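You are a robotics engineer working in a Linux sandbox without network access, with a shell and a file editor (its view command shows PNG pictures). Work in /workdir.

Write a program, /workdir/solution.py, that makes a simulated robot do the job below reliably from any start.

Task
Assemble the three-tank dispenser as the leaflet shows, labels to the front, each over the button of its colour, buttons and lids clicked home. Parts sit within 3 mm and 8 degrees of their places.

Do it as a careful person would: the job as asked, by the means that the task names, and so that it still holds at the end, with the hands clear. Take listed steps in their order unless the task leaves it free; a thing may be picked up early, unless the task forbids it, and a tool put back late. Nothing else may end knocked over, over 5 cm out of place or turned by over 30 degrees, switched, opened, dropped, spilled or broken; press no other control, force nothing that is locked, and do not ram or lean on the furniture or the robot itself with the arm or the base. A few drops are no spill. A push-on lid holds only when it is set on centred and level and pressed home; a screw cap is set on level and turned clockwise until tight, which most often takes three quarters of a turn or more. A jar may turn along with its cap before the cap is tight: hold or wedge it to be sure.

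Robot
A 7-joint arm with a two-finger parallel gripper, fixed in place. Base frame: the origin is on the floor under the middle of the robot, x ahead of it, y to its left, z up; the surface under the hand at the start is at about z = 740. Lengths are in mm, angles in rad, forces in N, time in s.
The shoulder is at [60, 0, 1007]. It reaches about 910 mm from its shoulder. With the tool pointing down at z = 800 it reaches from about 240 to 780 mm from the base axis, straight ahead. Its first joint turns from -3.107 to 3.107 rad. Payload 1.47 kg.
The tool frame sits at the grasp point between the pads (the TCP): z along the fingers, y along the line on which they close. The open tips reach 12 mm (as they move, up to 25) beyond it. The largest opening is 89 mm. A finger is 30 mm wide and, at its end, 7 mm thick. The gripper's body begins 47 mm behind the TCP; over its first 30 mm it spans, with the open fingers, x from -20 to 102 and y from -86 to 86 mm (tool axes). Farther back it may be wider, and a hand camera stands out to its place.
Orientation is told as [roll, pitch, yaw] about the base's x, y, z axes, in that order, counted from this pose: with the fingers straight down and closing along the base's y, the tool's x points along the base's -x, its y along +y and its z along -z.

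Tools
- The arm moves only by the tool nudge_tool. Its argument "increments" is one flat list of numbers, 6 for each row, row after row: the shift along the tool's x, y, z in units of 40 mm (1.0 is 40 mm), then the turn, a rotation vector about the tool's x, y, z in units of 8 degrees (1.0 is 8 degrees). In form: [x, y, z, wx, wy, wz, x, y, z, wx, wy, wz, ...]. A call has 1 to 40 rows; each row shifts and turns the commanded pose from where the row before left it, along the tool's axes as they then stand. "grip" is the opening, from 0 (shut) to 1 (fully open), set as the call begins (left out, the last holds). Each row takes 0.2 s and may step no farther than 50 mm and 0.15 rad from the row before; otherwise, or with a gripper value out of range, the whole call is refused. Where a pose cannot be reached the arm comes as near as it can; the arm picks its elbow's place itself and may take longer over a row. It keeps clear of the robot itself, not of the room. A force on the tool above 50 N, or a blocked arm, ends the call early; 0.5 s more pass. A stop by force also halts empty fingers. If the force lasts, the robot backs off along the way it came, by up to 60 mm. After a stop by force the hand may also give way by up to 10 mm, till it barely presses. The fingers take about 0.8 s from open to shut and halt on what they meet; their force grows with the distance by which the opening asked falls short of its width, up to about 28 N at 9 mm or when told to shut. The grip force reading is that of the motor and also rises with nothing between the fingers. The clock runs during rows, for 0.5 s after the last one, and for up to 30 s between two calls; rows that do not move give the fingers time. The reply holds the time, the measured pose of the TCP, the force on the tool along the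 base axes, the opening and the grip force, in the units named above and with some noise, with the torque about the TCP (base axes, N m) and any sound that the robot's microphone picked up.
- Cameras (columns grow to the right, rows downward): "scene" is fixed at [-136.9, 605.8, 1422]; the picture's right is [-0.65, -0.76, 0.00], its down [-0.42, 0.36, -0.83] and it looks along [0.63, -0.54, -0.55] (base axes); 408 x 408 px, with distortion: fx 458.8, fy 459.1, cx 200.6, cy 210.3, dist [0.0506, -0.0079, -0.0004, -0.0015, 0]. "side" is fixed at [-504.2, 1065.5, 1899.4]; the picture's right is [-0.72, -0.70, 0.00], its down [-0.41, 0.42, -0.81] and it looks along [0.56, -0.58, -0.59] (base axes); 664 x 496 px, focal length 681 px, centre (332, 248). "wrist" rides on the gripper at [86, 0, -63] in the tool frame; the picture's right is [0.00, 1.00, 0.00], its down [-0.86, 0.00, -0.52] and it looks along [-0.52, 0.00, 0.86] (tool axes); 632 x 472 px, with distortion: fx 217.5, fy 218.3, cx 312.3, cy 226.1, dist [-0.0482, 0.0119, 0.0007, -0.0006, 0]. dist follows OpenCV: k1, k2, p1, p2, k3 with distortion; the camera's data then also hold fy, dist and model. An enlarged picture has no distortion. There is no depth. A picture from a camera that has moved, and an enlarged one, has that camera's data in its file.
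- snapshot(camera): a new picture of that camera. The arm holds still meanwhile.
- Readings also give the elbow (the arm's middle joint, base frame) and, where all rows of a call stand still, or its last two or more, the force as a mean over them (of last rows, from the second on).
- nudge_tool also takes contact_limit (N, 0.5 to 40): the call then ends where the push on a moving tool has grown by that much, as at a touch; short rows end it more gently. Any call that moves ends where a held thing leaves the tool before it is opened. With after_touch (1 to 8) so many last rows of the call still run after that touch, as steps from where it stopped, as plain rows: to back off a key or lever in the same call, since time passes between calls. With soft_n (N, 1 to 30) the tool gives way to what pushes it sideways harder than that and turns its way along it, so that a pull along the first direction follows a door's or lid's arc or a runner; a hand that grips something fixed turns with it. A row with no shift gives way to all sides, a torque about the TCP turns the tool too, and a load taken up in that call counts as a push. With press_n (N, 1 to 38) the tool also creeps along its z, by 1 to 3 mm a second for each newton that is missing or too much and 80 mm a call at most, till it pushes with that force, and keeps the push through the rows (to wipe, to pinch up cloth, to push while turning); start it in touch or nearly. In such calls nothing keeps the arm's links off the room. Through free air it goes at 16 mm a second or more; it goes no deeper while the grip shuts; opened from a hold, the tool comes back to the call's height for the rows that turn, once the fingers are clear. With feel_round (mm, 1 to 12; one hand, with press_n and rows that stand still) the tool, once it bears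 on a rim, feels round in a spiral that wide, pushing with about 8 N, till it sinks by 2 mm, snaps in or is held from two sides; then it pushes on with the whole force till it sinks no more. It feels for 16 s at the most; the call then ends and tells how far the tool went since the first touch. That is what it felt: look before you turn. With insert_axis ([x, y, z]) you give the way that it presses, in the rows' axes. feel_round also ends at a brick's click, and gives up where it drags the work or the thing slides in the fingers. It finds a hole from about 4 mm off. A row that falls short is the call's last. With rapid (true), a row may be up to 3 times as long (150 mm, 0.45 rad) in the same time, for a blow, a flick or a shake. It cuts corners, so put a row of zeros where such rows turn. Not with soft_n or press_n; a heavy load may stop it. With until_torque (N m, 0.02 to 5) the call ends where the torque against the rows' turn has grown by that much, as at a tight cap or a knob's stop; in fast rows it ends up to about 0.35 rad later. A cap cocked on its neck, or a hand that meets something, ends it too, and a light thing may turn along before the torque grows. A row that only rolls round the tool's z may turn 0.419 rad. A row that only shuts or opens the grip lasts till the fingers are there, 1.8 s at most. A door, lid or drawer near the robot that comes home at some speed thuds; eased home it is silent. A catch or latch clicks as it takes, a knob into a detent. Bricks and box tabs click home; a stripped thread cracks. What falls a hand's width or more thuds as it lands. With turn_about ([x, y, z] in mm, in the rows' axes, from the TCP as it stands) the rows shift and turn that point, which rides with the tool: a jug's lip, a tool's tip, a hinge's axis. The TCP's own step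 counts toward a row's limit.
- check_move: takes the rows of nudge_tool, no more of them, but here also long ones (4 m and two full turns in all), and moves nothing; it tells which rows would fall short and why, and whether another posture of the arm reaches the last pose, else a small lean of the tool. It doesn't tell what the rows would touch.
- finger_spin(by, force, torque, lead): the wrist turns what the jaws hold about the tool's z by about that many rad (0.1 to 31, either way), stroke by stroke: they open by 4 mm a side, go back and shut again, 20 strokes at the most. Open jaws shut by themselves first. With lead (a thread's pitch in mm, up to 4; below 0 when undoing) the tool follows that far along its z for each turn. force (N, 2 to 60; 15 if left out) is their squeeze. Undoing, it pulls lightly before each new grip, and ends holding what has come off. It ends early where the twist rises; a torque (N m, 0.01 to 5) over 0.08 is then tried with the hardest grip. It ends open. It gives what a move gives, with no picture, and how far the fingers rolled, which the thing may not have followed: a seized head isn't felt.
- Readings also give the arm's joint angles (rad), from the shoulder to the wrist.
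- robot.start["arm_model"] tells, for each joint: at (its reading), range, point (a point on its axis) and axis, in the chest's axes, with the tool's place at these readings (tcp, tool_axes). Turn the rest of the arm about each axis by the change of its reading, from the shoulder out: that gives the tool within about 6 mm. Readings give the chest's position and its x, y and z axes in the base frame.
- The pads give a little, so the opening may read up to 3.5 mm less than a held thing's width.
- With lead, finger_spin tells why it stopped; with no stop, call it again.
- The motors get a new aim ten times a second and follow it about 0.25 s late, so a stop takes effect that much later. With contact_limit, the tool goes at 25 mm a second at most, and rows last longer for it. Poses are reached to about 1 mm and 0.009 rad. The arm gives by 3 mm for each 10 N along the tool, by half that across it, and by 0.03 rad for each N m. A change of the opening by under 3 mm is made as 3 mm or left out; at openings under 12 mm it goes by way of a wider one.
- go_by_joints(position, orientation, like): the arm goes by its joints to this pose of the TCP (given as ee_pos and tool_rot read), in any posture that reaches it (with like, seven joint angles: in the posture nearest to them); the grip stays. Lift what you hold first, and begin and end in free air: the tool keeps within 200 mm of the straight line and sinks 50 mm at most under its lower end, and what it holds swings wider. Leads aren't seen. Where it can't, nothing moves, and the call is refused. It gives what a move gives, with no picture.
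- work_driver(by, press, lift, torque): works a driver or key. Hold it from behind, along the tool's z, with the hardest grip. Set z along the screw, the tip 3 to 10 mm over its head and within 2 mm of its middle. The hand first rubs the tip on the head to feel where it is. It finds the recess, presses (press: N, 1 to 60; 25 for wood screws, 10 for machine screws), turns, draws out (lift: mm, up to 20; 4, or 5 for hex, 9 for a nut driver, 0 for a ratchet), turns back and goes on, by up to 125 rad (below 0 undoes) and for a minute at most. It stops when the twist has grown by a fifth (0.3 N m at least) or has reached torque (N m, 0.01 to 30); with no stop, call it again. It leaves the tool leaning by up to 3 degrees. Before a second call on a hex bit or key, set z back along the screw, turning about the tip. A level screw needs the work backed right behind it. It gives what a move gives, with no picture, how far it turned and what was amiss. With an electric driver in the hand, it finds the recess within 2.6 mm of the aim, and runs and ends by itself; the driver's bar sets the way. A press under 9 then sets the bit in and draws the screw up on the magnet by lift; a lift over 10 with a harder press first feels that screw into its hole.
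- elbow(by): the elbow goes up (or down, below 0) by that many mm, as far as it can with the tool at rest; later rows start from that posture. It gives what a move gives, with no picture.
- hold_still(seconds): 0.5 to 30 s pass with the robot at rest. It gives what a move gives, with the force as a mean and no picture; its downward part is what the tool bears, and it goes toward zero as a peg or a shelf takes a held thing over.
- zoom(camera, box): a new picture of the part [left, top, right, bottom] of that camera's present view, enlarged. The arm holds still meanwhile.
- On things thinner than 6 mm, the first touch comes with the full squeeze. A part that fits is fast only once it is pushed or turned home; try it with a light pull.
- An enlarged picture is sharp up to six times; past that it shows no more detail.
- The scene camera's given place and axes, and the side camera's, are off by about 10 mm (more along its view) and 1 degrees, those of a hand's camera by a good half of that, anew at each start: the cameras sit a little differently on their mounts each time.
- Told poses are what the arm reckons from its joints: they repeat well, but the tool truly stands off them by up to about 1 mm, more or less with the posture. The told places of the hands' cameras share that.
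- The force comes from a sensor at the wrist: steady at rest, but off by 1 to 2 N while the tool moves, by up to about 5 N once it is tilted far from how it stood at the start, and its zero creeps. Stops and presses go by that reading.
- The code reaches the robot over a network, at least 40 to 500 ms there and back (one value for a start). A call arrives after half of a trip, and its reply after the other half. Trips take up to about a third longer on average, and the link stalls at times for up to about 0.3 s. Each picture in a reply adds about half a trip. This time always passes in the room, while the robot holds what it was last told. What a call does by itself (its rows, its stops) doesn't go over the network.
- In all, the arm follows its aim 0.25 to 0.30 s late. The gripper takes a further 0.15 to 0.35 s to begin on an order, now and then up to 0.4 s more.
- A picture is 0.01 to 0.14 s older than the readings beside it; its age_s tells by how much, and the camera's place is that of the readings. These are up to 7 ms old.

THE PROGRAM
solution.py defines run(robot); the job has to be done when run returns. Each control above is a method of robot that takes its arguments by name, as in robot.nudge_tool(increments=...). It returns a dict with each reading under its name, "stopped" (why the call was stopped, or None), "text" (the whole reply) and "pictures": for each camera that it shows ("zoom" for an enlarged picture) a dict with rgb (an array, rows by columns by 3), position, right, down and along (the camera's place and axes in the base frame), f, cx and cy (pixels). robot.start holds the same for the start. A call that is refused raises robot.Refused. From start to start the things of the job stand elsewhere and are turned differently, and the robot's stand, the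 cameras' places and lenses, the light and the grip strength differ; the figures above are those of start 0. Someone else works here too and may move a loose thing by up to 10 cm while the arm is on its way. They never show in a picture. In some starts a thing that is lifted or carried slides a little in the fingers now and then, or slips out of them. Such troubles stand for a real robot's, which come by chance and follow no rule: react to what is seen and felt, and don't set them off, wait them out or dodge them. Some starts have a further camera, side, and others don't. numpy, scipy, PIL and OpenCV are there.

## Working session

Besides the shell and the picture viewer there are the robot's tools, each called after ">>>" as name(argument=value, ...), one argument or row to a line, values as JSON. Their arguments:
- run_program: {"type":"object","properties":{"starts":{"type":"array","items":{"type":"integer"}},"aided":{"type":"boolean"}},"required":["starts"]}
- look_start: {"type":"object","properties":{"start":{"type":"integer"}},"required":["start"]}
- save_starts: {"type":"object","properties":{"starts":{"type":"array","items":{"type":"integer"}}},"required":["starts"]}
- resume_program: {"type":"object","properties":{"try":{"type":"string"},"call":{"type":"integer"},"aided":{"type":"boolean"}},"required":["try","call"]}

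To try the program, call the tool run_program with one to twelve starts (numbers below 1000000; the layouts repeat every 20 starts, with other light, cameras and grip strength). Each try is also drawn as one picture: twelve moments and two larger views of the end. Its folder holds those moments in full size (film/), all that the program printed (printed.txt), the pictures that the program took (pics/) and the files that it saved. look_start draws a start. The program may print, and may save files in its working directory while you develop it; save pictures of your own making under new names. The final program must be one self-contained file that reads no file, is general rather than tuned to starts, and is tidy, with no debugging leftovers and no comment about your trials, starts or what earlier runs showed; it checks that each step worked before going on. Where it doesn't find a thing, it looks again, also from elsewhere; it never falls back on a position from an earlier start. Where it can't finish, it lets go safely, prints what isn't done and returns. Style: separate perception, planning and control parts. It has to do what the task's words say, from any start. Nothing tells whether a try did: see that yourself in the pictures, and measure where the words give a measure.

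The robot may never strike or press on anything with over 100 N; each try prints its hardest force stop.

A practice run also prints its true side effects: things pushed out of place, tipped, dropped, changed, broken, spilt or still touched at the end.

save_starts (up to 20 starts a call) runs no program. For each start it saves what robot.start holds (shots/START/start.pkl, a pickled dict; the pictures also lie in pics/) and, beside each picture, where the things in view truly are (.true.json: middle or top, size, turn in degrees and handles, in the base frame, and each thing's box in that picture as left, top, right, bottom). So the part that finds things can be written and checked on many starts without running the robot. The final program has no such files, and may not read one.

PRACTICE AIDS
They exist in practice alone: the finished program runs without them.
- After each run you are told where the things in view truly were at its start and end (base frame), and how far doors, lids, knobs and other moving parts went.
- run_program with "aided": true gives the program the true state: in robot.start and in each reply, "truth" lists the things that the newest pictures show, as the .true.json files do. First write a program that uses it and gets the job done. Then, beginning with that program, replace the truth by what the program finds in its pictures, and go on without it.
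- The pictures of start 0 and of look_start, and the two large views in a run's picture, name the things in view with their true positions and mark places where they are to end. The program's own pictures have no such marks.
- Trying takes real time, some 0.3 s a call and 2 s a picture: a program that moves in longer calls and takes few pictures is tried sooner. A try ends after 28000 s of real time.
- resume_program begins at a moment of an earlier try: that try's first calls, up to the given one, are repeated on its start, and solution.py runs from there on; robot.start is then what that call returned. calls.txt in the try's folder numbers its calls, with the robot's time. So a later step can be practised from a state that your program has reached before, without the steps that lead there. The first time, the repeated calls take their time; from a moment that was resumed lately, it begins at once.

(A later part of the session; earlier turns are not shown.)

```bash
cd /workdir && cat src/50_planning.py src/60_control.py
```

```text
# ======================================================================================
# Planning: postures, clearances, grasps and routes
# ======================================================================================

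class Kinematics:
    """The arm's model, for choosing postures and for checking what a joint move sweeps."""

    def __init__(self, start):
        model, chest = start["arm_model"], shift(*start["chest position"])
        chest[:3, :3] = np.array(start["chest axes"]).T
        self.zero, self.limits = np.array(model["at"]), np.array(model["range"]).T
        self.points = apply(chest, model["point"])
        self.axes = np.array(model["axis"]) @ chest[:3, :3].T
        self.axes /= np.linalg.norm(self.axes, axis=1, keepdims=True)
        self.tool = chest @ shift(*model["tcp"])
        self.tool[:3, :3] = Rotation.from_matrix(
            chest[:3, :3] @ np.array(model["tool_axes"]).T).as_matrix()
        self.shoulder = self.points[0]

    def forward(self, angles):
        """Tool poses, joint points and joint axes for rows of joint angles."""
        count = len(angles)
        vectors = (angles - self.zero)[..., None] * self.axes
        turns = Rotation.from_rotvec(vectors.reshape(-1, 3)).as_matrix().reshape(count, 7, 3, 3)
        chain, step = np.tile(np.eye(4), (2, count, 1, 1))
        points, axes = np.empty((2, count, 7, 3))
        for joint, (point, axis) in enumerate(zip(self.points, self.axes)):
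            points[:, joint] = chain[:, :3, :3] @ point + chain[:, :3, 3]
            axes[:, joint] = chain[:, :3, :3] @ axis
            step[:, :3, :3], step[:, :3, 3] = turns[:, joint], point - turns[:, joint] @ point
            chain = chain @ step
        return chain @ self.tool, points, axes

    def solve(self, poses, seeds, rounds=24):
        """Joint angles from these seeds for these poses, and how awkward each is (inf: no reach)."""
        poses, angles = np.array(poses), np.array(seeds, float)
        low, high = self.limits
        for firmness in np.geomspace(30, 3e4, rounds):
            tools, points, axes = self.forward(angles)
            twisted = poses[:, :3, :3] @ tools[:, :3, :3].transpose(0, 2, 1)
            error = np.c_[(poses - tools)[:, :3, 3] / 300, Rotation.from_matrix(twisted).as_rotvec()]
            slopes = np.dstack([np.cross(axes, tools[:, None, :3, 3] - points) / 300, axes])
            strain = angles.clip(low + 0.45, high - 0.45) - angles
            matrix = firmness * slopes @ slopes.transpose(0, 2, 1)
            matrix += np.eye(7) * (0.5 + ELBOW_PULL + 12 * (strain != 0))[:, None]
            vector = firmness * slopes @ error[..., None]
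            vector += (12 * strain - ELBOW_PULL * angles)[..., None]
            step = np.linalg.solve(matrix, vector)[..., 0]
            angles += step / np.maximum(np.abs(step).max(1, keepdims=True) / 0.35, 1)
        strain = np.abs(angles.clip(low + 0.45, high - 0.45) - angles)
        reached = (np.linalg.norm(error, axis=1) < 4e-3) & (strain.max(1) < 0.3) & (angles[:, 5] > -0.7)
        return angles, np.where(reached, 3 * strain.sum(1) + 0.5 * np.abs(angles[:, 4]), np.inf)

    def postures(self, poses, now):
        """For each pose an elbow-up posture, with the last joint wound the easier way."""
        poses = np.array(poses)
        bearing = np.arctan2(*(poses[:, :3, 3] - self.shoulder)[:, 1::-1].T)
        roll = wrap(bearing - np.arctan2(-poses[:, 0, 1], poses[:, 1, 1]) + np.pi)
        seeds = np.tile([0, 0, 0, 1.3, 0, 1.3, 0], (2, len(poses), 1))
        seeds[..., 6] = roll, roll - 2 * np.pi * np.sign(roll)
        swivel = 2 * (seeds[..., 6] - seeds[..., 6].clip(-2.6, 2.6)).clip(-0.5, 0.5)
        seeds[..., 0], seeds[..., 2], seeds[..., 4] = bearing - swivel, swivel, 0.6 * swivel
        angles, cost = self.solve(np.concatenate([poses, poses]), seeds.reshape(-1, 7))
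        angles, cost = angles.reshape(2, -1, 7), cost.reshape(2, -1)
        best = np.argmin(cost + 0.04 * np.abs(angles - now).max(2), 0), np.arange(len(poses))
        return angles[best], cost[best]


ELBOW_PULL = np.array([0, 0, 0.25, 0, 1.0, 0, 0])


@functools.lru_cache(maxsize=None)
def skin(piece, spacing=7.0):
    """Points spread over a solid piece's surface."""
    points = [piece.points]
    for corners in piece.points[ConvexHull(piece.points).simplices]:
        count = int(np.linalg.norm(corners - np.roll(corners, 1, 0), axis=1).max() / spacing) + 1
        parts = [(i, j, count - i - j) for i in range(count + 1) for j in range(count + 1 - i)]
        points.append(np.array(parts) @ corners / count)
    points = np.concatenate(points)
    points = points[np.unique((points / spacing * 1.5).round(), axis=0, return_index=True)[1]]
    return points + piece.radius * np.sign(points - piece.points.mean(0))


def shape_points(shape):
    return np.concatenate([skin(piece) for piece in shape if piece.solid])


def hand_points(gap, held=None):
    """Points on the hand and on what it holds (a shape and its pose), in the tool's axes."""
    points = [skin(piece, 12.0 if piece in HAND_BODY else 6.0) for piece in hand_shape(gap)]
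    return np.concatenate(points + ([apply(held[1], shape_points(held[0]))] if held else []))


class Obstacles:
    """Placed shapes, ready for distance checks."""

    def __init__(self, placed):
        self.pieces = []
        for shape, pose in placed:
            for piece in shape:
                if piece.solid:
                    corners = apply(pose, piece.points)
                    self.pieces.append((piece.planes @ inverse(pose), corners.min(0) - piece.radius,
                                        corners.max(0) + piece.radius))

    def clearance(self, points, least=30.0):
        """The least distance of the points from the shapes, up to a limit."""
        low, high = points.min(0), points.max(0)
        for planes, near, far in self.pieces:
            if least > 0 and (near - least < high).all() and (far + least > low).all():
                close = points[((points > near - least) & (points < far + least)).all(1)]
                if len(close):
                    least = min(least, (close @ planes[:, :3].T + planes[:, 3]).max(1).min())
        return least

    def along(self, poses, points, least=30.0, step=20.0):
        """The same for points that are carried along straight lines through the poses."""
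        least = self.clearance(apply(poses[-1], points), least)
        for a, b in zip(poses, poses[1:]):
            for part in np.linspace(0, 1, int(apart(a, b) / step) + 1, endpoint=False):
                least = self.clearance(apply(between(a, b, part), points), least)
        return least


def viewpoint(target, distance, yaw, tilt):
    """The hand's pose from which the camera looks at the target from this far."""
    pose = hand_pose((0, 0, 0), yaw, tilt)
    return shift(*(target - apply(pose @ CAMERA_IN_TOOL, (0, 0, distance)))) @ pose


def overhead_views(table, shoulder, x, y):
    """Poses for looking straight down on a place of the table, the nearest first."""
    place = apply(table.axes, (x, y, 0))
    out = (place - shoulder) * (1, 1, 0)
    reach = np.linalg.norm(out)
    return [viewpoint(place + out * (radius / reach - 1), 455, heading(table.axes) + np.pi, deg(31))
            for radius in np.linspace(max(reach, 410), 520, 4)]


@dataclass(frozen=True)
class Handling:
    """How a kind of part is held and put in. Places are in the part's or the housing's axes."""
    width: float     # between the pads
    tips: float      # height of the lowest finger corner over the part's base
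    middle: tuple    # x and z of the point at which the pads bear
    yaws: tuple      # the hand's possible turns about the part, in degrees
    seat: tuple      # x and z of the part's place in the housing
    entry: tuple     # x and z from the seat: the way in, from free air to the last stop
    rim: float       # how far before the seat a part that misses is stopped
    clicks: bool = False


ANY_YAW = tuple(range(-165, 181, 15))
HANDLING = {
    "tray": Handling(14, 3, (-62, 13), (0, 180), (-18.5, PLATE_TOP), ((-84, 130), (-84, 12), (-84, 1)), 76),
    "button": Handling(26, 3, (-7, 13), (0, 180), (-46, 71), ((-50, 75), (-24, 30), (-24, 0)), 12, True),
    "valve": Handling(12, 43, (0, 51), ANY_YAW, (0, 68), ((-50, 100), (0, 60), (0, 42)), 30),
    "ring": Handling(32, 1, (0, 4), ANY_YAW, (0, 110), ((-50, 70), (0, 40), (0, 30)), 18),
    "tank": Handling(50, 65, (0, 77), (0, 90, -90, 180), (0, 118), ((-100, 60), (0, 40), (0, 22)), 10),
    "lid": Handling(17.5, 12, (0, 19), ANY_YAW, (0, 201), ((-60, 60), (0, 32), (0, 20)), 7, True)}
TILTS = (0, -8, 8, -16, 16, -24, -30)
TALLEST_PART, FREE_AIR = 95.0, 130.0


def seat_of(kind, bay, housing):
    x, z = HANDLING[kind].seat
    return housing @ shift(x, BAY_Y[bay], z)


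def way_in(kind, seat):
    return [seat @ shift(x, 0, z) for x, z in HANDLING[kind].entry] + [seat]


def hand_on(kind, yaw, tilt):
    """The hand's pose in a part's axes. A tilted hand takes a low part with its lower corner."""
    how = HANDLING[kind]
    x, z = how.middle
    aside = np.clip(tilt / deg(16), -1, 1) * 6 * (kind in ("ring", "lid"))
    pose = hand_pose((x, 0, z), yaw, tilt) @ shift(aside)
    sink = (pose[2, 3] - how.tips - 15 * abs(np.sin(tilt))) / np.cos(tilt)
    return pose @ shift(z=sink - finger_reach(how.width))


@dataclass
class Grasp:
    thing: Thing
    part: np.ndarray    # the thing's pose, turned within its symmetry to face the hand
    hand: np.ndarray    # the hand's pose in these axes
    gap: float
    cost: float
    in_way: list = field(default_factory=list)


class Planner:
    def __init__(self, kinematics, scene):
        self.kinematics, self.scene = kinematics, scene

    def reach_costs(self, poses, now):
        return self.kinematics.postures(poses, now)[1]

    def struck(self, poses, points, spare, but=None):
        """The loose things that points come near on their way through these poses."""
        return [thing for thing in self.scene.loose if thing is not but
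                and Obstacles([thing.placed]).along(poses, points, spare) < spare]

    def can_insert(self, kind, hand, seat, now):
        poses = [pose @ hand for pose in way_in(kind, seat)]
        points = hand_points(HANDLING[kind].width + 9)
        return (np.isfinite(self.reach_costs(poses, now)).all()
                and Obstacles(self.scene.fixtures()).along(poses, points, 5.0) > 0.5)

    def grasp(self, thing, now, seat=None):
        """The best grasp on a thing; with a seat, one from which it can be put in there."""
        kind, how, period = thing.kind, HANDLING[thing.kind], SYMMETRY[thing.kind]
        options = []
        for yaw, tilt in itertools.product(deg(how.yaws), deg(TILTS)):
            rest = wrap(yaw, period) if period else 0.0
            if seat is None or kind == "tank" or abs(rest) < 1:
                cost = abs(tilt) * (3 + (tilt > 0)) + 0.7 * min(abs(rest), 1.5)
                options.append(Grasp(thing, thing.pose @ turn(z=yaw - rest), hand_on(kind, rest, tilt), 0, cost))
        poses = np.array([option.part @ option.hand for option in options])
        costs = np.maximum(self.reach_costs(poses, now), self.reach_costs(shift(z=FREE_AIR) @ poses, now))
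        for option, cost in zip(options, costs):
            option.cost += 0.5 * cost
        fixed = Obstacles(self.scene.fixtures())
        loose = Obstacles([other.placed for other in self.scene.loose if other is not thing])
        best = None
        for option in sorted(options, key=lambda option: option.cost):
            if option.cost >= (best.cost if best else np.inf):
                break
            pose = option.part @ option.hand
            path = [shift(z=FREE_AIR) @ pose, pose]
            for spare, extra in ((14, 0.0), (8, 0.6)):
                points = hand_points(how.width + spare)
                room = fixed.along(path, points, 16.0)
                if room < 4:
                    continue
                near = loose.along(path, points, room)
                in_way = self.struck(path, points, 4.0, thing) if near < 4 else []
                cost = option.cost + extra + (16 - max(near, 4)) ** 2 / 80 + 4 * len(in_way)
                if cost < (best.cost if best else np.inf) and (
                        seat is None or self.can_insert(kind, option.hand, seat, now)):
                    best = Grasp(thing, option.part, option.hand, how.width + spare, cost, in_way)
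                if near >= 16:
                    break
        return best

    def in_way_of_seat(self, grasp, seat):
        kind = grasp.thing.kind
        points = hand_points(HANDLING[kind].width + 9, (SHAPES[kind], inverse(grasp.hand)))
        return self.struck([pose @ grasp.hand for pose in way_in(kind, seat)], points, 7.0, grasp.thing)

    def free_spot(self, thing, hand, now, keep_free=()):
        """A pose on the table where a thing can be set down with this hand and taken up again."""
        scene, shape = self.scene, SHAPES[thing.kind]
        placed = scene.fixtures() + [other.placed for other in scene.loose if other is not thing]
        size = 60.0 if thing.kind == "tray" else 35.0
        spots = scene.table.grid(15.0).reshape(-1, 3)
        reach = np.linalg.norm((spots - self.kinematics.shoulder)[:, :2], axis=1)
        spots = spots[(reach > 340) & (reach < 660) & scene.table.holds(spots, size)]
        room = np.min([depth_in(other, apply(inverse(pose), spots + z * UP))
                       for other, pose in [*placed, *keep_free] for z in (4, 36)], 0)
        cost = np.linalg.norm(spots - thing.pose[:3, 3], axis=1) / 12 - room.clip(None, size + 45)
        obstacles, reserved = Obstacles(placed), Obstacles(keep_free)
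        own = shape_points(shape)
        hands = [apply(pose, hand_points(HANDLING[thing.kind].width + 14))
                 for pose in (hand, hand_on(thing.kind, 0, 0))]
        for index in [k for k in np.argsort(cost) if room[k] > size][:150]:
            for yaw in deg([0, 35, -35, 70, -70]):
                pose = shift(*spots[index]) @ turn(z=heading(scene.table.axes) + yaw)
                path = [shift(z=FREE_AIR) @ pose, pose]
                if (scene.table.holds(apply(pose, own), 12).all()
                        and reserved.clearance(apply(pose, own), 10.0) >= 10
                        and all(obstacles.along(path, points, 12.0) >= 12 for points in (own, *hands))
                        and np.isfinite(self.reach_costs([stop @ hand for stop in path], now)).all()):
                    return pose
        return None

    def free_air(self, pose, points, now):
        """The lowest pose straight above this one at which a joint move may begin or end."""
        least = self.scene.table.height + FREE_AIR - apply(pose, points)[:, 2].min()
        poses = [shift(z=max(least, 0) + more) @ pose for more in range(0, 161, 20)]
        obstacles = Obstacles(self.scene.fixtures())
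        rooms = [obstacles.clearance(apply(lifted, points), 25.0) - 0.3 * k if np.isfinite(cost) else -99
                 for k, (lifted, cost) in enumerate(zip(poses, self.reach_costs(poses, now)))]
        return poses[int(np.argmax(rooms))]

    def route(self, start, goal, points):
        """Postures that lead from start to goal in joint moves, clear of the room; None if none do."""
        kinematics, floor = self.kinematics, self.scene.table.height
        obstacles = Obstacles(self.scene.fixtures() + [self.scene.layer(TALLEST_PART)])

        def clearance(a, b):
            steps = np.linspace(a, b, int(np.abs(b - a).max() / 0.05) + 2)
            tools, joints, _ = kinematics.forward(steps)
            line = np.linspace(tools[0, :3, 3], tools[-1, :3, 3], 30)
            if (np.linalg.norm(tools[:, None, :3, 3] - line, axis=2).min(1).max() > 180
                    or tools[:, 2, 3].min() < line[:, 2].min() - 40):
                return -1.0
            links = np.concatenate([np.linspace(joints[:, k], joints[:, n], 8) for k, n in ((3, 4), (4, 6))])
            least = obstacles.clearance(links.reshape(-1, 3), 100.0) - 70
            for tool in tools:
                least = obstacles.clearance(apply(tool, points), least)
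            return least

        def refuges(posture):
            pose = kinematics.forward(posture[None])[0][0]
            out = pose[:3, 3] - kinematics.shoulder
            poses = []
            for height, reach in ((250, 600), (340, 520), (400, 420)):
                pull = out * (min(reach / np.hypot(*out[:2]), 1) - 1)
                poses.append(shift(*pull[:2], max(floor + height - pose[2, 3], 20)) @ pose)
            angles, cost = kinematics.solve(poses, [posture] * len(poses))
            return list(angles[np.isfinite(cost)])

        firsts, lasts = refuges(start), refuges(goal)
        nodes = [start, goal, *firsts, *lasts, *refuges((start + goal) / 2)]
        leg = functools.lru_cache(maxsize=None)(lambda i, j: clearance(nodes[i], nodes[j]))
        routes = [(0, *stops, 1) for count in range(4)
                  for stops in itertools.permutations(range(2, len(nodes)), count)]
        routes.sort(key=lambda r: sum(1.5 + np.abs(nodes[i] - nodes[j]).max() for i, j in zip(r, r[1:])))
        for margin in (25.0, 12.0):
            ends = {k: min(margin, leg(k, k) - 3) for k in (0, 1)}
            for route in routes:
                if all(leg(i, j) >= max(min(ends.get(i, margin), ends.get(j, margin)), 1)
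                       for i, j in zip(route, route[1:])):
                    return [nodes[i] for i in route[1:]]
        return None
# ======================================================================================
# Control
# ======================================================================================

class Trouble(Exception):
    """A step did not go as planned."""


class NoWay(Trouble):
    """The arm can't get to a pose."""


class Arm:
    """Moves the hand, and keeps track of the pose that it was last told to take."""

    def __init__(self, robot):
        self.robot, self.clicks = robot, 0
        self._read(robot.start)
        self.aim = self.pose.copy()

    def _read(self, reply):
        self.gap, self.angles = reply["finger_gap"], np.array(reply["joint angles"])
        self.force = np.array(reply.get("mean force", reply["force"]))
        self.pose = shift(*reply["ee_pos"])
        self.pose[:3, :3] = Rotation.from_euler("xyz", reply["tool_rot"]).as_matrix()
        self.pose = self.pose @ FINGERS_DOWN
        self.clicks += any(word in str(reply.get("heard", "")) for word in ("snap", "click"))

    def _follow(self, reply, aim):
        self._read(reply)
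        self.aim = self.pose.copy() if reply["stopped"] else aim.copy()
        return reply["stopped"]

    def _nudge(self, poses, **options):
        steps = [untwist(inverse(a) @ b) for a, b in zip([self.aim, *poses], poses)]
        rows = np.array(steps) / np.repeat([40.0, deg(8)], 3)
        return self._follow(self.robot.nudge_tool(increments=rows.ravel().tolist(), **options), poses[-1])

    def _line(self, target, step, rest=0, **options):
        angle = np.linalg.norm(untwist(inverse(self.aim) @ target)[3:])
        count = int(max(apart(self.aim, target) / step, angle / 0.1)) + 1
        poses = [between(self.aim, target, (k + 1) / count) for k in range(count)] + [target] * rest
        for first in range(0, len(poses), 40):
            stopped = self._nudge(poses[first:first + 40], **options)
            if stopped:
                return stopped
        return None

    def move(self, target, step=25.0, rest=0):
        """Goes along a straight line."""
        stopped = self._line(target, step, rest)
        if stopped:
            raise Trouble(stopped)

    def feel(self, target, limit=5.0, step=4.0):
        """Goes slowly along a straight line. Tells whether it was stopped on the way."""
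        return bool(self._line(target, step, contact_limit=limit))

    def approach(self, target):
        """Goes slowly to a pose that should be free."""
        if self.feel(target, 6.0, 8.0):
            raise Trouble("the hand met something on its way")
        if apart(self.pose, target) > 5:
            raise Trouble("the hand fell short of its aim")

    def settle(self, target, within=0.5, free=UP):
        """Corrects the aim until the hand is at the target; along one direction less exactly."""
        for _ in range(5):
            error = untwist(inverse(self.pose) @ target)
            off = self.pose[:3, :3] @ error[:3]
            if np.linalg.norm(off - 0.5 * free * (off @ free)) < within and np.linalg.norm(error[3:]) < 0.013:
                break
            self.move(self.aim @ twist(error * (1.0 if np.linalg.norm(off) > 2 else 0.6)))

    def push(self, way, step, unloaded):
        """Pushes on by a step and gives way to side forces. Gives the force against the way."""
        load = self.force - unloaded
        side = load - way * (load @ way)
        self.move(shift(*way * step + (0.2 * side).clip(-1.5, 1.5)) @ self.aim, rest=2)
        return -(self.force - unloaded) @ way

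    def relax(self, unloaded):
        """Eases off until the hand hardly bears on anything."""
        for _ in range(5):
            load = self.force - unloaded
            if np.linalg.norm(load) < 3:
                break
            self.move(between(self.aim, self.pose, 0.8) if np.linalg.norm(load) > 10
                      else shift(*0.25 * load) @ self.aim, rest=2)

    def grip(self, gap):
        self._nudge([self.aim], grip=float(np.clip(gap / FULL_GAP, 0, 1)))

    def weigh(self):
        """The force reading at rest."""
        self._nudge([self.aim] * 2)
        return self.force

    def swing(self, pose, posture):
        """Goes to a pose by the joints."""
        angles = Rotation.from_matrix((pose @ FINGERS_DOWN)[:3, :3]).as_euler("xyz")
        try:
            stopped = self._follow(self.robot.go_by_joints(
                position=pose[:3, 3].tolist(), orientation=angles.tolist(), like=posture.tolist()), pose)
        except self.robot.Refused as refusal:
            raise NoWay(str(refusal)) from refusal
        if stopped:
            raise Trouble(stopped)


class Camera:
    """Takes the wrist camera's pictures. All of its views share one mount."""

    def __init__(self, arm):
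        self.arm, self.mount = arm, np.eye(4)
        self.lens = arm.robot.start["pictures"]["wrist"]
        self.size = np.array(self.lens["rgb"].shape[1::-1])

    def whole(self):
        reply = self.arm.robot.snapshot(camera="wrist")
        return View(reply["pictures"]["wrist"], self.mount, self.arm.gap)

    def part(self, middle, times):
        half = self.size / 2 / np.clip(times, 1, 6)
        middle = np.clip(middle, half, self.size - half)
        corners = np.r_[middle - half, middle + half].round().astype(int)
        reply = self.arm.robot.zoom(camera="wrist", box=corners.tolist())
        return View(reply["pictures"]["zoom"], self.mount, self.arm.gap)

    def halves(self):
        """Two enlarged pictures of what the gripper leaves in sight."""
        return [self.part(self.size * (x, 0.37), 2) for x in (0.26, 0.74)]

    def close(self, points, margin=8.0):
        """An enlarged picture that holds these points, with a margin in mm."""
        local = apply(inverse(self.arm.pose @ CAMERA_IN_TOOL @ self.mount), points)
        depth = local[:, 2:].clip(40)
        flat = (local[:, :2] / depth).clip(-1.5, 1.5)
        flat *= 1 + self.lens["dist"][0] * (flat ** 2).sum(1, keepdims=True)
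        low, high = (flat - margin / depth).min(0), (flat + margin / depth).max(0)
        middle = (low + high) / 2 * self.lens["f"] + (self.lens["cx"], self.lens["cy"])
        return self.part(middle, (self.size / (high - low) / self.lens["f"]).min())
```

```bash
cd /workdir && cat src/65_worker.py src/70_job.py tools/devlog.py tools/lg.py tools/dev.py tools/build.sh
```

```text
class Worker:
    """Takes the hand through the room and keeps the scene up to date."""

    def __init__(self, robot):
        self.arm, self.kinematics = Arm(robot), Kinematics(robot.start)
        self.camera = Camera(self.arm)
        groups = [[View(picture, gap=self.arm.gap if name == "wrist" else None)]
                  for name, picture in robot.start["pictures"].items()]
        self.scene = Scene(find_table(groups, TABLE_HEIGHT))
        self.planner = Planner(self.kinematics, self.scene)
        self.held = None
        self.bay_hues = None

    def points(self):
        return hand_points(self.arm.gap, self.held and self.held.placed)

    def rise(self):
        """Lifts the hand, and what it holds, straight into free air."""
        clear = self.planner.free_air(self.arm.pose, self.points(), self.arm.angles)
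        lift = clear[2, 3] - self.arm.pose[2, 3]
        if lift > 5:
            self.arm.move(shift(z=lift) @ self.arm.aim)

    def travel(self, pose):
        """Goes to a pose in free air, round whatever is in the way."""
        self.rise()
        postures, costs = self.kinematics.postures([pose], self.arm.angles)
        route = np.isfinite(costs[0]) and self.planner.route(self.arm.angles, postures[0], self.points())
        if not route:
            raise NoWay("there is no clear way")
        for stop, angles in zip([*self.kinematics.forward(np.array(route))[0][:-1], pose], route):
            self.arm.swing(stop, angles)

    def go_above(self, pose):
        self.travel(self.planner.free_air(pose, self.points(), self.arm.angles))

    def visit(self, poses):
        """Goes to the first of these poses that can be reached."""
        for pose in poses:
            try:
                self.travel(pose)
                return True
            except NoWay:
                continue
        return False

    def overhead(self, x, ys):
        """Pictures from above a row of places on the table, the nearer end first."""
        table, views = self.scene.table, []
        backward = apply(inverse(table.axes), self.arm.pose[:3, 3])[1] > ys.mean()
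        for y in ys[::-1] if backward else ys:
            if self.visit(overhead_views(table, self.kinematics.shoulder, x, y)):
                views += self.camera.halves()
        return views

    def front_row(self, attempt):
        table = self.scene.table
        inset, margin = ((140, 190), (60, 120), (220, 260))[attempt % 3]
        return self.overhead(table.low[0] + inset, np.linspace(table.low[1] + margin, table.high[1] - margin, 5))

    def back_row(self, attempt):
        table = self.scene.table
        middle = apply(inverse(table.axes), self.scene.housing[:3, 3])[1] + (0, -60, 60)[attempt % 3]
        return self.overhead(table.high[0] - 100, middle + np.array([-130, 30, 220]))

    def find_fixtures(self):
        """Finds the table's edges, the housing and the leaflet; gives the views that show them."""
        scene, views = self.scene, []
        for attempt in range(3):
            views += self.front_row(attempt)
            scene.table = find_table([views], scene.table.height)
            survey = Survey(views, scene.table)
            housing, leaflet = survey.find_housing(), survey.find_leaflet()
            if housing is not None and leaflet is not None:
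                scene.housing = find_mount(survey.nearest(housing, 3), HOUSING, housing)
                scene.leaflet = scene.housing @ inverse(housing) @ leaflet
                return views
        raise Trouble("the housing and the leaflet were not found")

    def calibrate(self, overhead):
        """Finds the camera's mount and the housing's pose, from several sides and by a touch."""
        scene, arm = self.scene, self.arm
        views = Survey(overhead, scene.table).nearest(scene.housing, 3)
        corners = np.concatenate([piece.points for piece in HOUSING])
        for y, yaw, tilt in ((0, 100, 5), (-30, -80, 5), (-40, 0, 5), (50, 0, -12)):
            target = apply(scene.housing, (-10, y, 80))
            if self.visit(viewpoint(target, far, heading(scene.housing) + deg(yaw), deg(tilt))
                          for far in (290, 350, 420)):
                views.append(self.camera.close(apply(scene.housing, corners), 15))
        rough = find_mount(views, HOUSING, scene.housing)
        fit = fit_shape(views, HOUSING, rough, (5, 5, 3, 0, 0, 0.03), (3, 2, 2, 1.5, 1),
                        calibrate=True, noise=ROUGH_NOISE)
        if fit.match < 0.5:
            raise Trouble("the views of the housing don't agree")
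        scene.housing = fit.pose
        on_shelf = scene.housing @ hand_pose((0, 40, SHELF_TOP + finger_reach(0)), 0)
        arm.grip(0)
        self.go_above(on_shelf)
        if not arm.feel(shift(z=-12) @ on_shelf):
            raise Trouble("the housing is not where it was seen")
        arm.move(shift(z=-2) @ arm.aim, rest=2)
        scene.housing = shift(z=arm.pose[2, 3] - on_shelf[2, 3]) @ scene.housing
        self.rise()
        scene.housing = fit_shape(views, HOUSING, scene.housing, (5, 5, 0, 0, 0, 0.01),
                                  (2, 1.5, 1, 1, 0.7, 0.7, 0.5), calibrate=True).pose
        scene.table = find_table([overhead], scene.housing[2, 3])

    def survey(self, views=()):
        """Finds the loose parts. While any is missing it looks again, from other places."""
        scene = self.scene
        wanted = {kind: (1 if kind == "tray" else len(BAY_Y)) - sum(thing.kind == kind for thing in scene.fitted)
                  for kind in SHAPES}
        for attempt in range(3):
            if not views:
                self.rise()
                self.arm.grip(FULL_GAP)
                views = self.front_row(attempt) + self.back_row(attempt)
            survey, views = Survey(views, scene.table), ()
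            scene.wood, leaflet = survey.wood, survey.find_leaflet()
            scene.leaflet = scene.leaflet if leaflet is None else leaflet
            scene.loose = survey.find_parts(wanted, [(LEAFLET, scene.leaflet), *scene.built()])
            self.bay_hues = self.bay_hues or survey.read_leaflet(scene.leaflet, scene.everything()[1:])
            LOG("SURVEY", [(t.kind, t.pose[:2, 3].round().tolist(), round(t.match, 2)) for t in scene.loose])
            if len(scene.loose) == sum(wanted.values()) and self.bay_hues:
                break

    def get_bearings(self):
        views = self.find_fixtures()
        views += self.back_row(0)
        self.calibrate(views)
        self.survey(views)


# ======================================================================================
# The job
# ======================================================================================

STEPS = [("tray", 1)] + [(kind, bay) for kind in ("button", "valve", "ring", "tank", "lid") for bay in range(3)]
RESTS_ON = {"ring": "valve", "tank": "ring", "lid": "tank"}
BAY_NAMES = ("left", "middle", "right")
HARDEST_PUSH = 41.0


class Moved(Trouble):
    """The table is not as it was last seen."""


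class Assembler(Worker):
    """Fetches the parts one by one, puts them in and checks them."""

    def __init__(self, robot):
        super().__init__(robot)
        self.done = {}
        self.stale = False

    def look_at(self, kind, pose, margin=10.0):
        return self.camera.close(apply(pose, np.concatenate([piece.points for piece in SHAPES[kind]])), margin)

    def holding(self, kind):
        return abs(self.arm.gap - HANDLING[kind].width) < 4

    def pick(self, grasp, wary=True):
        arm, scene, thing, kind = self.arm, self.scene, grasp.thing, grasp.thing.kind
        LOG("PICK", kind, grasp.part[:3, 3], "cost", round(grasp.cost, 2), "gap", grasp.gap,
            np.degrees(Rotation.from_matrix((grasp.part @ grasp.hand @ FINGERS_DOWN)[:3, :3]).as_euler("xyz")).round())
        self.rise()
        arm.grip(grasp.gap)
        self.go_above(grasp.part @ grasp.hand)
        if wary and scene.changed(self.camera.whole(), grasp.part[:3, 3]):
            raise Moved("something has been moved")
        arm.approach(shift(z=45) @ grasp.part @ grasp.hand)
        others = scene.everything(but=thing)
        seen = examine([self.look_at(kind, grasp.part, 14)], kind, grasp.part, scene.wood, others, 8.0, deg(10))
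        LOG("  seen", DEBUG[-1].notes, untwist(inverse(grasp.part) @ DEBUG[-1].pose) * [1, 1, 1, 57, 57, 57])
        if seen is None or (kind in ("button", "tank") and abs(wrap(seen.hue - thing.hue)) > 0.7):
            raise Moved(f"the {kind} is no longer where it was")
        thing.pose = seen.pose
        if abs(wrap(heading(seen.pose) - heading(grasp.part))) > deg(15):
            raise Trouble(f"the {kind} is turned otherwise than it seemed")
        target = seen.pose @ grasp.hand
        arm.move(shift(z=45) @ target)
        arm.approach(target)
        arm.settle(target, 1.0)
        arm.grip(0)
        if not self.holding(kind):
            raise Moved(f"the fingers missed the {kind}")
        fit = fit_shape([self.look_at(kind, seen.pose)], SHAPES[kind], seen.pose, (2, 3, 0, 0, 0, 0.05),
                        (2, 1.5, 1, 0.7, 0.5, 0.4), others)
        LOG("  gripped", round(fit.match, 2), fit.points, untwist(grasp.hand @ inverse(arm.pose) @ fit.pose) * [1, 1, 1, 57, 57, 57])
        scene.loose.remove(thing)
        self.held = Thing(kind, inverse(arm.pose) @ fit.pose, thing.hue)
        self.rise()

    def check_hold(self, view):
        """Measures anew how the part lies between the fingers."""
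        held = self.held
        if not self.holding(held.kind):
            raise Trouble(f"the {held.kind} has left the fingers")
        tool, spin = view.tool, 0.04 if held.kind == "lid" else 0.004
        fit = fit_shape([view], SHAPES[held.kind], tool @ held.pose, (1.5, 0.4, 1.5, 0.005, 0.04, spin),
                        (2, 1.5, 1, 0.7, 0.5, 0.4, 0.4), axes=tool @ shift(z=15), noise=0.0)
        LOG("  hold", round(fit.match, 2), fit.points, untwist(inverse(tool @ held.pose) @ fit.pose) * [1, 1, 1, 57, 57, 57], fit.spread * [1, 1, 1, 57, 57, 57])
        held.pose = inverse(tool) @ fit.pose

    def local_seat(self, view, kind, bay):
        """The seat as this view shows it: the arm's reckoning is off a little with each posture."""
        scene = self.scene
        in_hand = [(SHAPES[kind], view.tool @ self.held.pose)] if self.held else []
        if kind == "lid":
            tank = self.done["tank", bay]
            fit = fit_shape([view], *tank.placed, (1.0, 1.0, 0.3, 0, 0, 0.02), (1.5, 1, 0.7, 0.5, 0.4), in_hand, noise=0.0)
            LOG("  seat", round(fit.match, 2), fit.points, untwist(inverse(tank.pose) @ fit.pose) * [1, 1, 1, 57, 57, 57])
            return fit.pose @ shift(z=HANDLING["lid"].seat[1] - HANDLING["tank"].seat[1])
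        fit = fit_shape([view], HOUSING, scene.housing, (1.0, 1.0, 0.3, 0, 0, 0.002), (1.5, 1, 0.7, 0.5, 0.4),
                        in_hand + scene.built()[1:], noise=0.0)
        LOG("  seat", round(fit.match, 2), fit.points, untwist(inverse(scene.housing) @ fit.pose) * [1, 1, 1, 57, 57, 57])
        return seat_of(kind, bay, fit.pose)

    def let_go(self):
        self.arm.grip(HANDLING[self.held.kind].width + 9)
        self.held = None

    def set_aside(self, keep_free=()):
        """Sets the held part down on a free spot of the table."""
        arm, held = self.arm, self.held
        now = Thing(held.kind, arm.pose @ held.pose, held.hue)
        spot = self.planner.free_spot(now, inverse(held.pose), arm.angles, keep_free)
        if spot is None:
            raise NoWay(f"there is no room to set the {held.kind} down")
        LOG("ASIDE", held.kind, spot[:3, 3])
        self.go_above(spot @ inverse(held.pose))
        self.check_hold(self.look_at(held.kind, arm.pose @ held.pose))
        arm.approach(shift(z=12) @ spot @ inverse(held.pose))
        arm.feel(shift(z=-18) @ arm.aim, 3.0, 2.0)
        self.let_go()
        self.scene.loose.append(Thing(held.kind, spot, held.hue))
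        self.rise()

    def insert(self, kind, bay):
        arm, how = self.arm, HANDLING[kind]
        seat = seat_of(kind, bay, self.scene.housing)
        stops = way_in(kind, seat)
        way = seat[:3, 0] if kind in ("tray", "button") else -UP
        self.travel(stops[0] @ inverse(self.held.pose))
        for stop in stops[1:3 if kind != "tray" else 2]:
            arm.approach(stop @ inverse(self.held.pose))
        unloaded = arm.weigh()
        part = arm.pose @ self.held.pose
        corners = np.concatenate([piece.points for piece in SHAPES[kind]])
        view = self.camera.close(np.r_[apply(part, corners), apply(seat, corners)], 12)
        self.check_hold(view)
        seat = self.local_seat(view, kind, bay)
        home = seat @ inverse(self.held.pose)
        if kind == "tray":
            home = shift(z=1.5) @ home
        start = shift(*-way * (how.rim + 5)) @ home
        arm.move(start)
        arm.settle(start, 0.45, way)

        def short():
            return (home - arm.pose)[:3, 3] @ way
        clicks = arm.clicks
        arm.feel(shift(*way * (short() + 4)) @ arm.aim, 5.0, 2.5)
        LOG("  felt: short", round(short(), 1), "side", (home - arm.pose)[:3, 3])
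        arm.weigh()
        force = 0.0
        for _ in range(30):
            limit = HARDEST_PUSH if how.clicks or short() > 1.5 else 7.0
            if short() > how.rim - 2.5:
                limit = 12.0
            if arm.clicks > clicks and how.clicks:
                limit = min(limit, force)
            if force >= limit or short() < -4:
                break
            force = arm.push(way, min(3.0, max((limit - force) / 2.2, 1.0)), unloaded)
        LOG("  pushed: short", round(short(), 1), "force", round(force, 1), "clicks", arm.clicks - clicks, "side", (home - arm.pose)[:3, 3])
        arm.relax(unloaded)
        hue = self.held.hue
        self.let_go()
        arm.move(shift(z=45) @ arm.aim)
        view = self.look_at(kind, seat, 15)
        fit = fit_shape([view], SHAPES[kind], seat, (2, 2, 2, 0.03, 0.03, 0.05), (2, 1.5, 1, 0.7, 0.5), self.scene.built(), noise=0.0)
        LOG("  placed", round(fit.match, 2), fit.points, untwist(inverse(seat) @ fit.pose) * [1, 1, 1, 57, 57, 57])
        thing = Thing(kind, seat_of(kind, bay, self.scene.housing), hue)
        self.done[kind, bay] = thing
        self.scene.fitted.append(thing)

    def candidates(self, kind, bay):
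        things = [thing for thing in self.scene.loose if thing.kind == kind]
        if kind not in ("button", "tank"):
            return things
        return [thing for thing in things
                if np.argmin(np.abs(wrap(np.array(self.bay_hues) - thing.hue))) == bay]

    def fetch(self, kind, bay):
        """Takes up a part for this seat, after clearing away what hinders that."""
        planner, seat = self.planner, seat_of(kind, bay, self.scene.housing)
        for _ in range(8):
            things = self.candidates(kind, bay)
            if not things:
                raise Moved(f"no {kind} is in sight")
            grasps = list(filter(None, (planner.grasp(thing, self.arm.angles, seat) for thing in things)))
            grasp = min(grasps, key=lambda grasp: grasp.cost, default=None)
            hindrances = grasp.in_way + planner.in_way_of_seat(grasp, seat) if grasp else things[:1]
            if not hindrances:
                return self.pick(grasp)
            clearing = planner.grasp(hindrances[0], self.arm.angles)
            if clearing and clearing.in_way:
                clearing = planner.grasp(clearing.in_way[0], self.arm.angles)
            if clearing is None or clearing.in_way:
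                raise NoWay(f"the way to the {kind} can't be cleared")
            keep_free = [([box((-190, 0), (-115, 115), (0, 150))], self.scene.housing)]
            if grasp:
                keep_free += [(hand_shape(grasp.gap), grasp.part @ grasp.hand)]
            self.pick(clearing)
            self.set_aside(keep_free)
        raise NoWay(f"the way to the {kind} can't be cleared")

    def install(self, kind, bay):
        for _ in range(3):
            try:
                LOG("=====", kind, bay)
                if self.stale:
                    self.survey()
                    self.stale = False
                self.fetch(kind, bay)
                self.insert(kind, bay)
                return
            except Trouble as trouble:
                LOG("TROUBLE", trouble)
                print("TROUBLE", kind, bay, trouble)
                self.arm.weigh()
                if self.held and self.holding(self.held.kind):
                    raise
                self.held = None
                self.arm.grip(max(self.arm.gap, HANDLING[kind].width + 9))
                self.camera.whole()
                self.rise()
                self.stale = True


def run(robot):
    job = Assembler(Spy(robot))
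    job.get_bearings()
    _pickle.dump((job.camera.mount, job.scene.housing, job.scene.leaflet), open("cal.pkl", "wb"))
    LOG("CAL", untwist(job.camera.mount) * [1, 1, 1, 57, 57, 57], job.scene.housing[:3, 3], np.degrees(heading(job.scene.housing)))
    for kind, bay in STEPS:
        if kind not in RESTS_ON or (RESTS_ON[kind], bay) in job.done:
            job.install(kind, bay)
    job.rise()


# ---- development only ----
import pickle as _pickle, time as _time
np.set_printoptions(precision=2, suppress=True, linewidth=200)
_LOG = open("log.txt", "w")
def LOG(*a):
    print(*a, file=_LOG, flush=True)
_PLAIN = ('stopped','text','t','ee_pos','tool_rot','force','moment','finger_gap','grip_force','joint angles','elbow',"joints allow a turn about the tool's z of",'chest position','chest axes','truth','pictures','mean force')
class Spy:
    def __init__(s, robot):
        s.r = robot; s.start = robot.start; s.Refused = robot.Refused; s.n = 0; s.truth = {}; s.note(robot.start)
    def note(s, o):
        if 'truth' in o: s.seen = o['truth']
    def __getattr__(s, name):
        def call(**k):
            s.n += 1
            show = {a: (np.round(np.reshape(b, (-1, 6)).sum(0) * [40, 40, 40, 8, 8, 8], 1).tolist() + [len(b) // 6] if a == 'increments' else np.round(b, 2).tolist() if not isinstance(b, str) else b) for a, b in k.items()}
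            try:
                o = getattr(s.r, name)(**k)
            except s.r.Refused as e:
                LOG(f'#{s.n} REFUSED', name, show, e); s.n -= 1; raise
            s.note(o)
            if name in ('snapshot', 'zoom'):
                LOG(f'#{s.n}', name, show.get('box', ''))
                p = list(o['pictures'].values())[0]
                _pickle.dump({'pictures': {'p': {**p, 'rgb': cv2.imencode('.png', p['rgb'])[1]}}, 'truth': o.get('truth'), 'gap': getattr(s, 'gap', 88.8)}, open(f'p{s.n:04d}.pkl', 'wb'))
            elif 'ee_pos' in o:
                s.gap = o['finger_gap']
                LOG(f'#{s.n}', name[:5], *[f'{a[:5]}={b}' for a, b in show.items()], '->', o['t'], o['ee_pos'], np.round(np.degrees(o['tool_rot']), 1).tolist(), 'F', o.get('mean force', o['force']), 'M', o['moment'], 'gap', o['finger_gap'], o['grip_force'],
                    *(['J', np.round(o['joint angles'], 2).tolist()]), (o['stopped'] or '')[:70], *[f'{a}:{o[a]}' for a in o if a not in _PLAIN and not a.startswith('stopped')])
            return o
        return call
import sys,re
f=sys.argv[1]; a=int(sys.argv[2]) if len(sys.argv)>2 else 0; b=int(sys.argv[3]) if len(sys.argv)>3 else 10**9; keep=sys.argv[4] if len(sys.argv)>4 else ''
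n=0
for l in open(f if f.endswith('txt') else f+'/log.txt'):
    m=re.match(r'#(\d+)',l)
    if m: n=int(m.group(1))
    if not a<=n<=b: continue
    if m and re.search(r'snapshot|zoom',l) and 'p' not in keep: continue
    l=l.strip().replace('incre=','').replace(', ',' ').replace('nudge ','')
    l=re.sub(r"(?<![\d.])-?0\.0(?!\d)","0",l)
    if 'J' not in keep: l=re.sub(r' J \[[^\]]*\]','',l); l=re.sub(r' like=\[[^\]]*\]','',l)
    if 'M' not in keep: l=re.sub(r' M \[[^\]]*\]','',l)
    print(l[:420])
import glob,pickle,sys,os
_src=''.join(open(f).read() for f in sorted(glob.glob('/workdir/src/[0-9]*.py')))
exec(compile(_src,'/tmp/_all.py','exec')); open('/tmp/_all.py','w').write(_src)
from PIL import Image
np.set_printoptions(precision=2,suppress=True,linewidth=160)
def load(f,mount=None,gap=None):
    return View(list(pickle.load(open(f,'rb'))['pictures'].values())[0],mount,gap)
def bright(rgb):
    m=rgb.astype(float); return (255*(m/np.percentile(m,99.5)).clip(0,1)**0.8).astype('uint8')
def draw(view,items,blockers=(),im=None,col=(255,0,0)):
    im=bright(view.rgb) if im is None else im
    for shape,pose in items:
        p,n,o=outline(view,shape,pose,blockers,spacing=5)
        for u in view.pixels(p): cv2.circle(im,(int(round(u[0]*8)),int(round(u[1]*8))),7,col,-1,shift=3)
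    return im
def montage(ims,out,cols,scale=1):
    ims=[cv2.resize(m,None,fx=scale,fy=scale,interpolation=cv2.INTER_AREA) if scale!=1 else m for m in ims]
    h=max(m.shape[0] for m in ims);w=max(m.shape[1] for m in ims)
    W=np.zeros((h*((len(ims)+cols-1)//cols),w*cols,3),'uint8')
    for i,m in enumerate(ims): W[h*(i//cols):h*(i//cols)+m.shape[0],w*(i%cols):w*(i%cols)+m.shape[1]]=m if m.ndim==3 else m[...,None]
    Image.fromarray(W).save(out)
def fit_geometry(groups,par,free,widths,calibrate=False,dof=(5,5,1e-3,1e-5,1e-5,0.2)):
    """groups: list of [views,pose,blockers]; fits shape parameters, poses and (maybe) mount, with per-view slack."""
    par=dict(par); nv=sum(len(g[0]) for g in groups); nf=len(free); ng=len(groups)
    for width in widths:
        N=nf+6*ng+6+6*nv; H=np.zeros((N,N)); b=np.zeros(N); iv=0; tot=cnt=0
        for gi,g in enumerate(groups):
            build=g[2]; shape=build(par); ds={}
            for ki,k in enumerate(free):
                if k.split('_')[0]!=build.__name__: continue
                s2=build({**par,k:par[k]+0.01}); ds[ki]=[((b.points-a.points)/0.01,(b.radius-a.radius)/0.01) for a,b in zip(shape,s2)]
            for v in g[0]:
                P,n,o=outline(v,shape,g[1],[(h[2](par),h[1]) for h in groups if h is not g and h[2].__name__=='H' and g[2].__name__!='H'],spacing=4)
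                if len(P)<8: iv+=1; continue
                wp=max(width*v.f/np.median(P[:,2]),0.8); off,st=match_edges(v,P,n,wp)
                w=st*(1-(off/(2.5*wp+.5))**2).clip(0)**2; tot+=w.sum(); cnt+=len(w)
                S=pixel_slopes(v,P,n); J=np.zeros((len(P),N)); tc=inverse(v.camera)@g[1]; Po=apply(inverse(tc),P); So=S[:,:3]@tc[:3,:3]
                for pi,piece in enumerate(shape):
                    m=o==pi
                    if not m.any(): continue
                    q=Po[m]-piece.radius*So[m]/np.linalg.norm(So[m],axis=1)[:,None]
                    sup=So[m]@piece.points.T/np.linalg.norm(So[m],axis=1)[:,None]; idx=np.argsort(-sup,1)[:,:2]
                    A,B=piece.points[idx[:,0]],piece.points[idx[:,1]]; t=(((q-A)*(B-A)).sum(1)/(((B-A)**2).sum(1)+1e-9)).clip(0,1)[:,None]
                    for k in ds:
                        dV,dr=ds[k][pi]; J[m,k]=(So[m]*((1-t)*dV[idx[:,0]]+t*dV[idx[:,1]])).sum(1)+dr*np.linalg.norm(So[m],axis=1)
                J[:,nf+6*gi:][:,:6]=S@adjoint(tc); J[:,nf+6*ng:][:,:6]=-S; J[:,nf+6*ng+6+6*iv:][:,:6]=-S; iv+=1
                w=w/(1+wp)**2; H+=J.T*w@J; b+=J.T*w@off
        pr=1/np.r_[np.full(nf,2.),np.tile(dof,ng),MOUNT_FREEDOM if calibrate else np.full(6,1e-7),np.tile(POSE_NOISE,nv)]**2
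        C=np.linalg.inv(H+np.diag(pr)); x=C@b
        for k,name in enumerate(free): par[name]+=x[k]
        for gi,g in enumerate(groups): g[1]=g[1]@twist(x[nf+6*gi:][:6])
        if calibrate: m=groups[0][0][0].mount; m[:]=m@twist(x[nf+6*ng:][:6])
    print('match',round(tot/cnt,2),' '.join(f'{k}={par[k]:.2f}({np.sqrt(C[i,i]):.2f})' for i,k in enumerate(free)))
    print(' view slack rms',x[nf+6*ng+6:].reshape(-1,6).std(0)*[1,1,1,1e3,1e3,1e3])
    for g in groups: print(' pose',g[2].__name__,g[1][:3,3],np.degrees(untwist(g[1])[3:]))
    return par
def loadp(run,n,mount=None):
    d=pickle.load(open(f'{run}/p{n:04d}.pkl','rb')); p=dict(d['pictures']['p']); p['rgb']=cv2.imdecode(p['rgb'],1)
    v=View(p,mount,d['gap']); v.truth=d['truth']; return v
import re
def zooms(run,a=0,b=10**9):
    z=[int(re.match(r'#(\d+)',l).group(1)) for l in open(run+'/log.txt') if re.match(r'#\d+ (zoom|snapshot)',l)]
    return [n for n in z if a<=n<=b]
def true_things(views):
    T={}
    for v in views:
        for t in v.truth or []: T[(t['name'],tuple(t['centre']))]=t
    out=[]
    for t in T.values():
        k=t['name'].split()[-1]
        if k not in SHAPES or (k=='tray' and 'drip' not in t['name']): continue
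        P=shift(*t['centre'][:2],t['foot_top_z'][0])@turn(z=deg(t['yaw']+90))
        if k=='tray': P=P@shift(15)
        if k=='button': P=P@shift(-6)
        th=Thing(k,P); th.name=t['name']; out.append(th)
    return out
def survey_run(r,n=16):
    m,H,L=pickle.load(open(r+'/cal.pkl','rb')); V=[loadp(r,k,m) for k in zooms(r)[:n]]
    t=find_table([V],H[2,3]); S=Survey(V,t); return V,S,H
#!/bin/bash
# build.sh [extra files appended]
cd /workdir; cat src/[0-9]*.py "$@" > solution.py
```

>>> run_program(
  starts=[0],
  aided=true,
)

```text
start 0: the program ran to its end; ended at 1155 s after 661 calls; force stops 0; side effects: none; picture: runs/014_start0/film.png
truly, at the start (base frame, mm): drip tray middle [389.0, 252.0, 752.0], turned -90.0 degrees; valve middle [565.0, -281.0, 770.0], turned -42.0 degrees; seal ring middle [609.0, 182.0, 744.0], turned -131.0 degrees; green label tank middle [624.0, 259.0, 785.0], turned -110.0 degrees; valve middle [444.0, -61.0, 770.0], turned -110.0 degrees; seal ring middle [650.0, 98.0, 744.0], turned -12.0 degrees; yellow label tank middle [508.0, 134.0, 785.0], turned -65.0 degrees; valve middle [359.0, -106.0, 770.0], turned 175.0 degrees; seal ring middle [433.0, 106.0, 744.0], turned 165.0 degrees; pink label tank middle [541.0, 374.0, 785.0], turned -121.0 degrees; green push button middle [387.0, -326.0, 753.0], turned -69.0 degrees; tank lid middle [385.0, -176.0, 752.0], turned -136.0 degrees; yellow push button middle [443.0, -314.0, 753.0], turned -86.0 degrees; tank lid middle [492.0, -243.0, 752.0], turned -107.0 degrees; pink push button middle [422.0, -248.0, 753.0], turned -103.0 degrees; tank lid middle [439.0, -430.0, 752.0], turned 105.0 degrees
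truly, at the end (base frame, mm): drip tray middle [515.0, -55.0, 757.0], turned -90.0 degrees; valve middle [550.0, -56.0, 838.0], turned -162.0 degrees; seal ring middle [549.0, 25.0, 854.0], turned 138.0 degrees; green label tank middle [549.0, 25.0, 903.0], turned -91.0 degrees; valve middle [550.0, 25.0, 838.0], turned 112.0 degrees; seal ring middle [652.0, 45.0, 744.0], turned -13.0 degrees; yellow label tank middle [508.0, 134.0, 785.0], turned -65.0 degrees; valve middle [549.0, -136.0, 838.0], turned 26.0 degrees; seal ring middle [433.0, 106.0, 744.0], turned 165.0 degrees; pink label tank middle [541.0, 374.0, 785.0], turned -121.0 degrees; green push button middle [510.0, 25.0, 824.0], turned -90.0 degrees; tank lid middle [549.0, 25.0, 954.0], turned -1.0 degrees; yellow push button middle [510.0, -55.0, 824.0], turned -90.0 degrees; tank lid middle [492.0, -243.0, 752.0], turned -107.0 degrees; pink push button middle [510.0, -135.0, 824.0], turned -90.0 degrees; tank lid middle [439.0, -430.0, 752.0], turned 105.0 degrees
TROUBLE tray 1 the hand met something on its way
TROUBLE ring 0 the fingers missed the ring
TROUBLE ring 1 the fingers missed the ring
TROUBLE ring 1 the fingers missed the ring
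TROUBLE ring 1 the fingers missed the ring
TROUBLE ring 2 the fingers missed the ring
TROUBLE ring 2 the fingers missed the ring
TROUBLE ring 2 the fingers missed the ring
```

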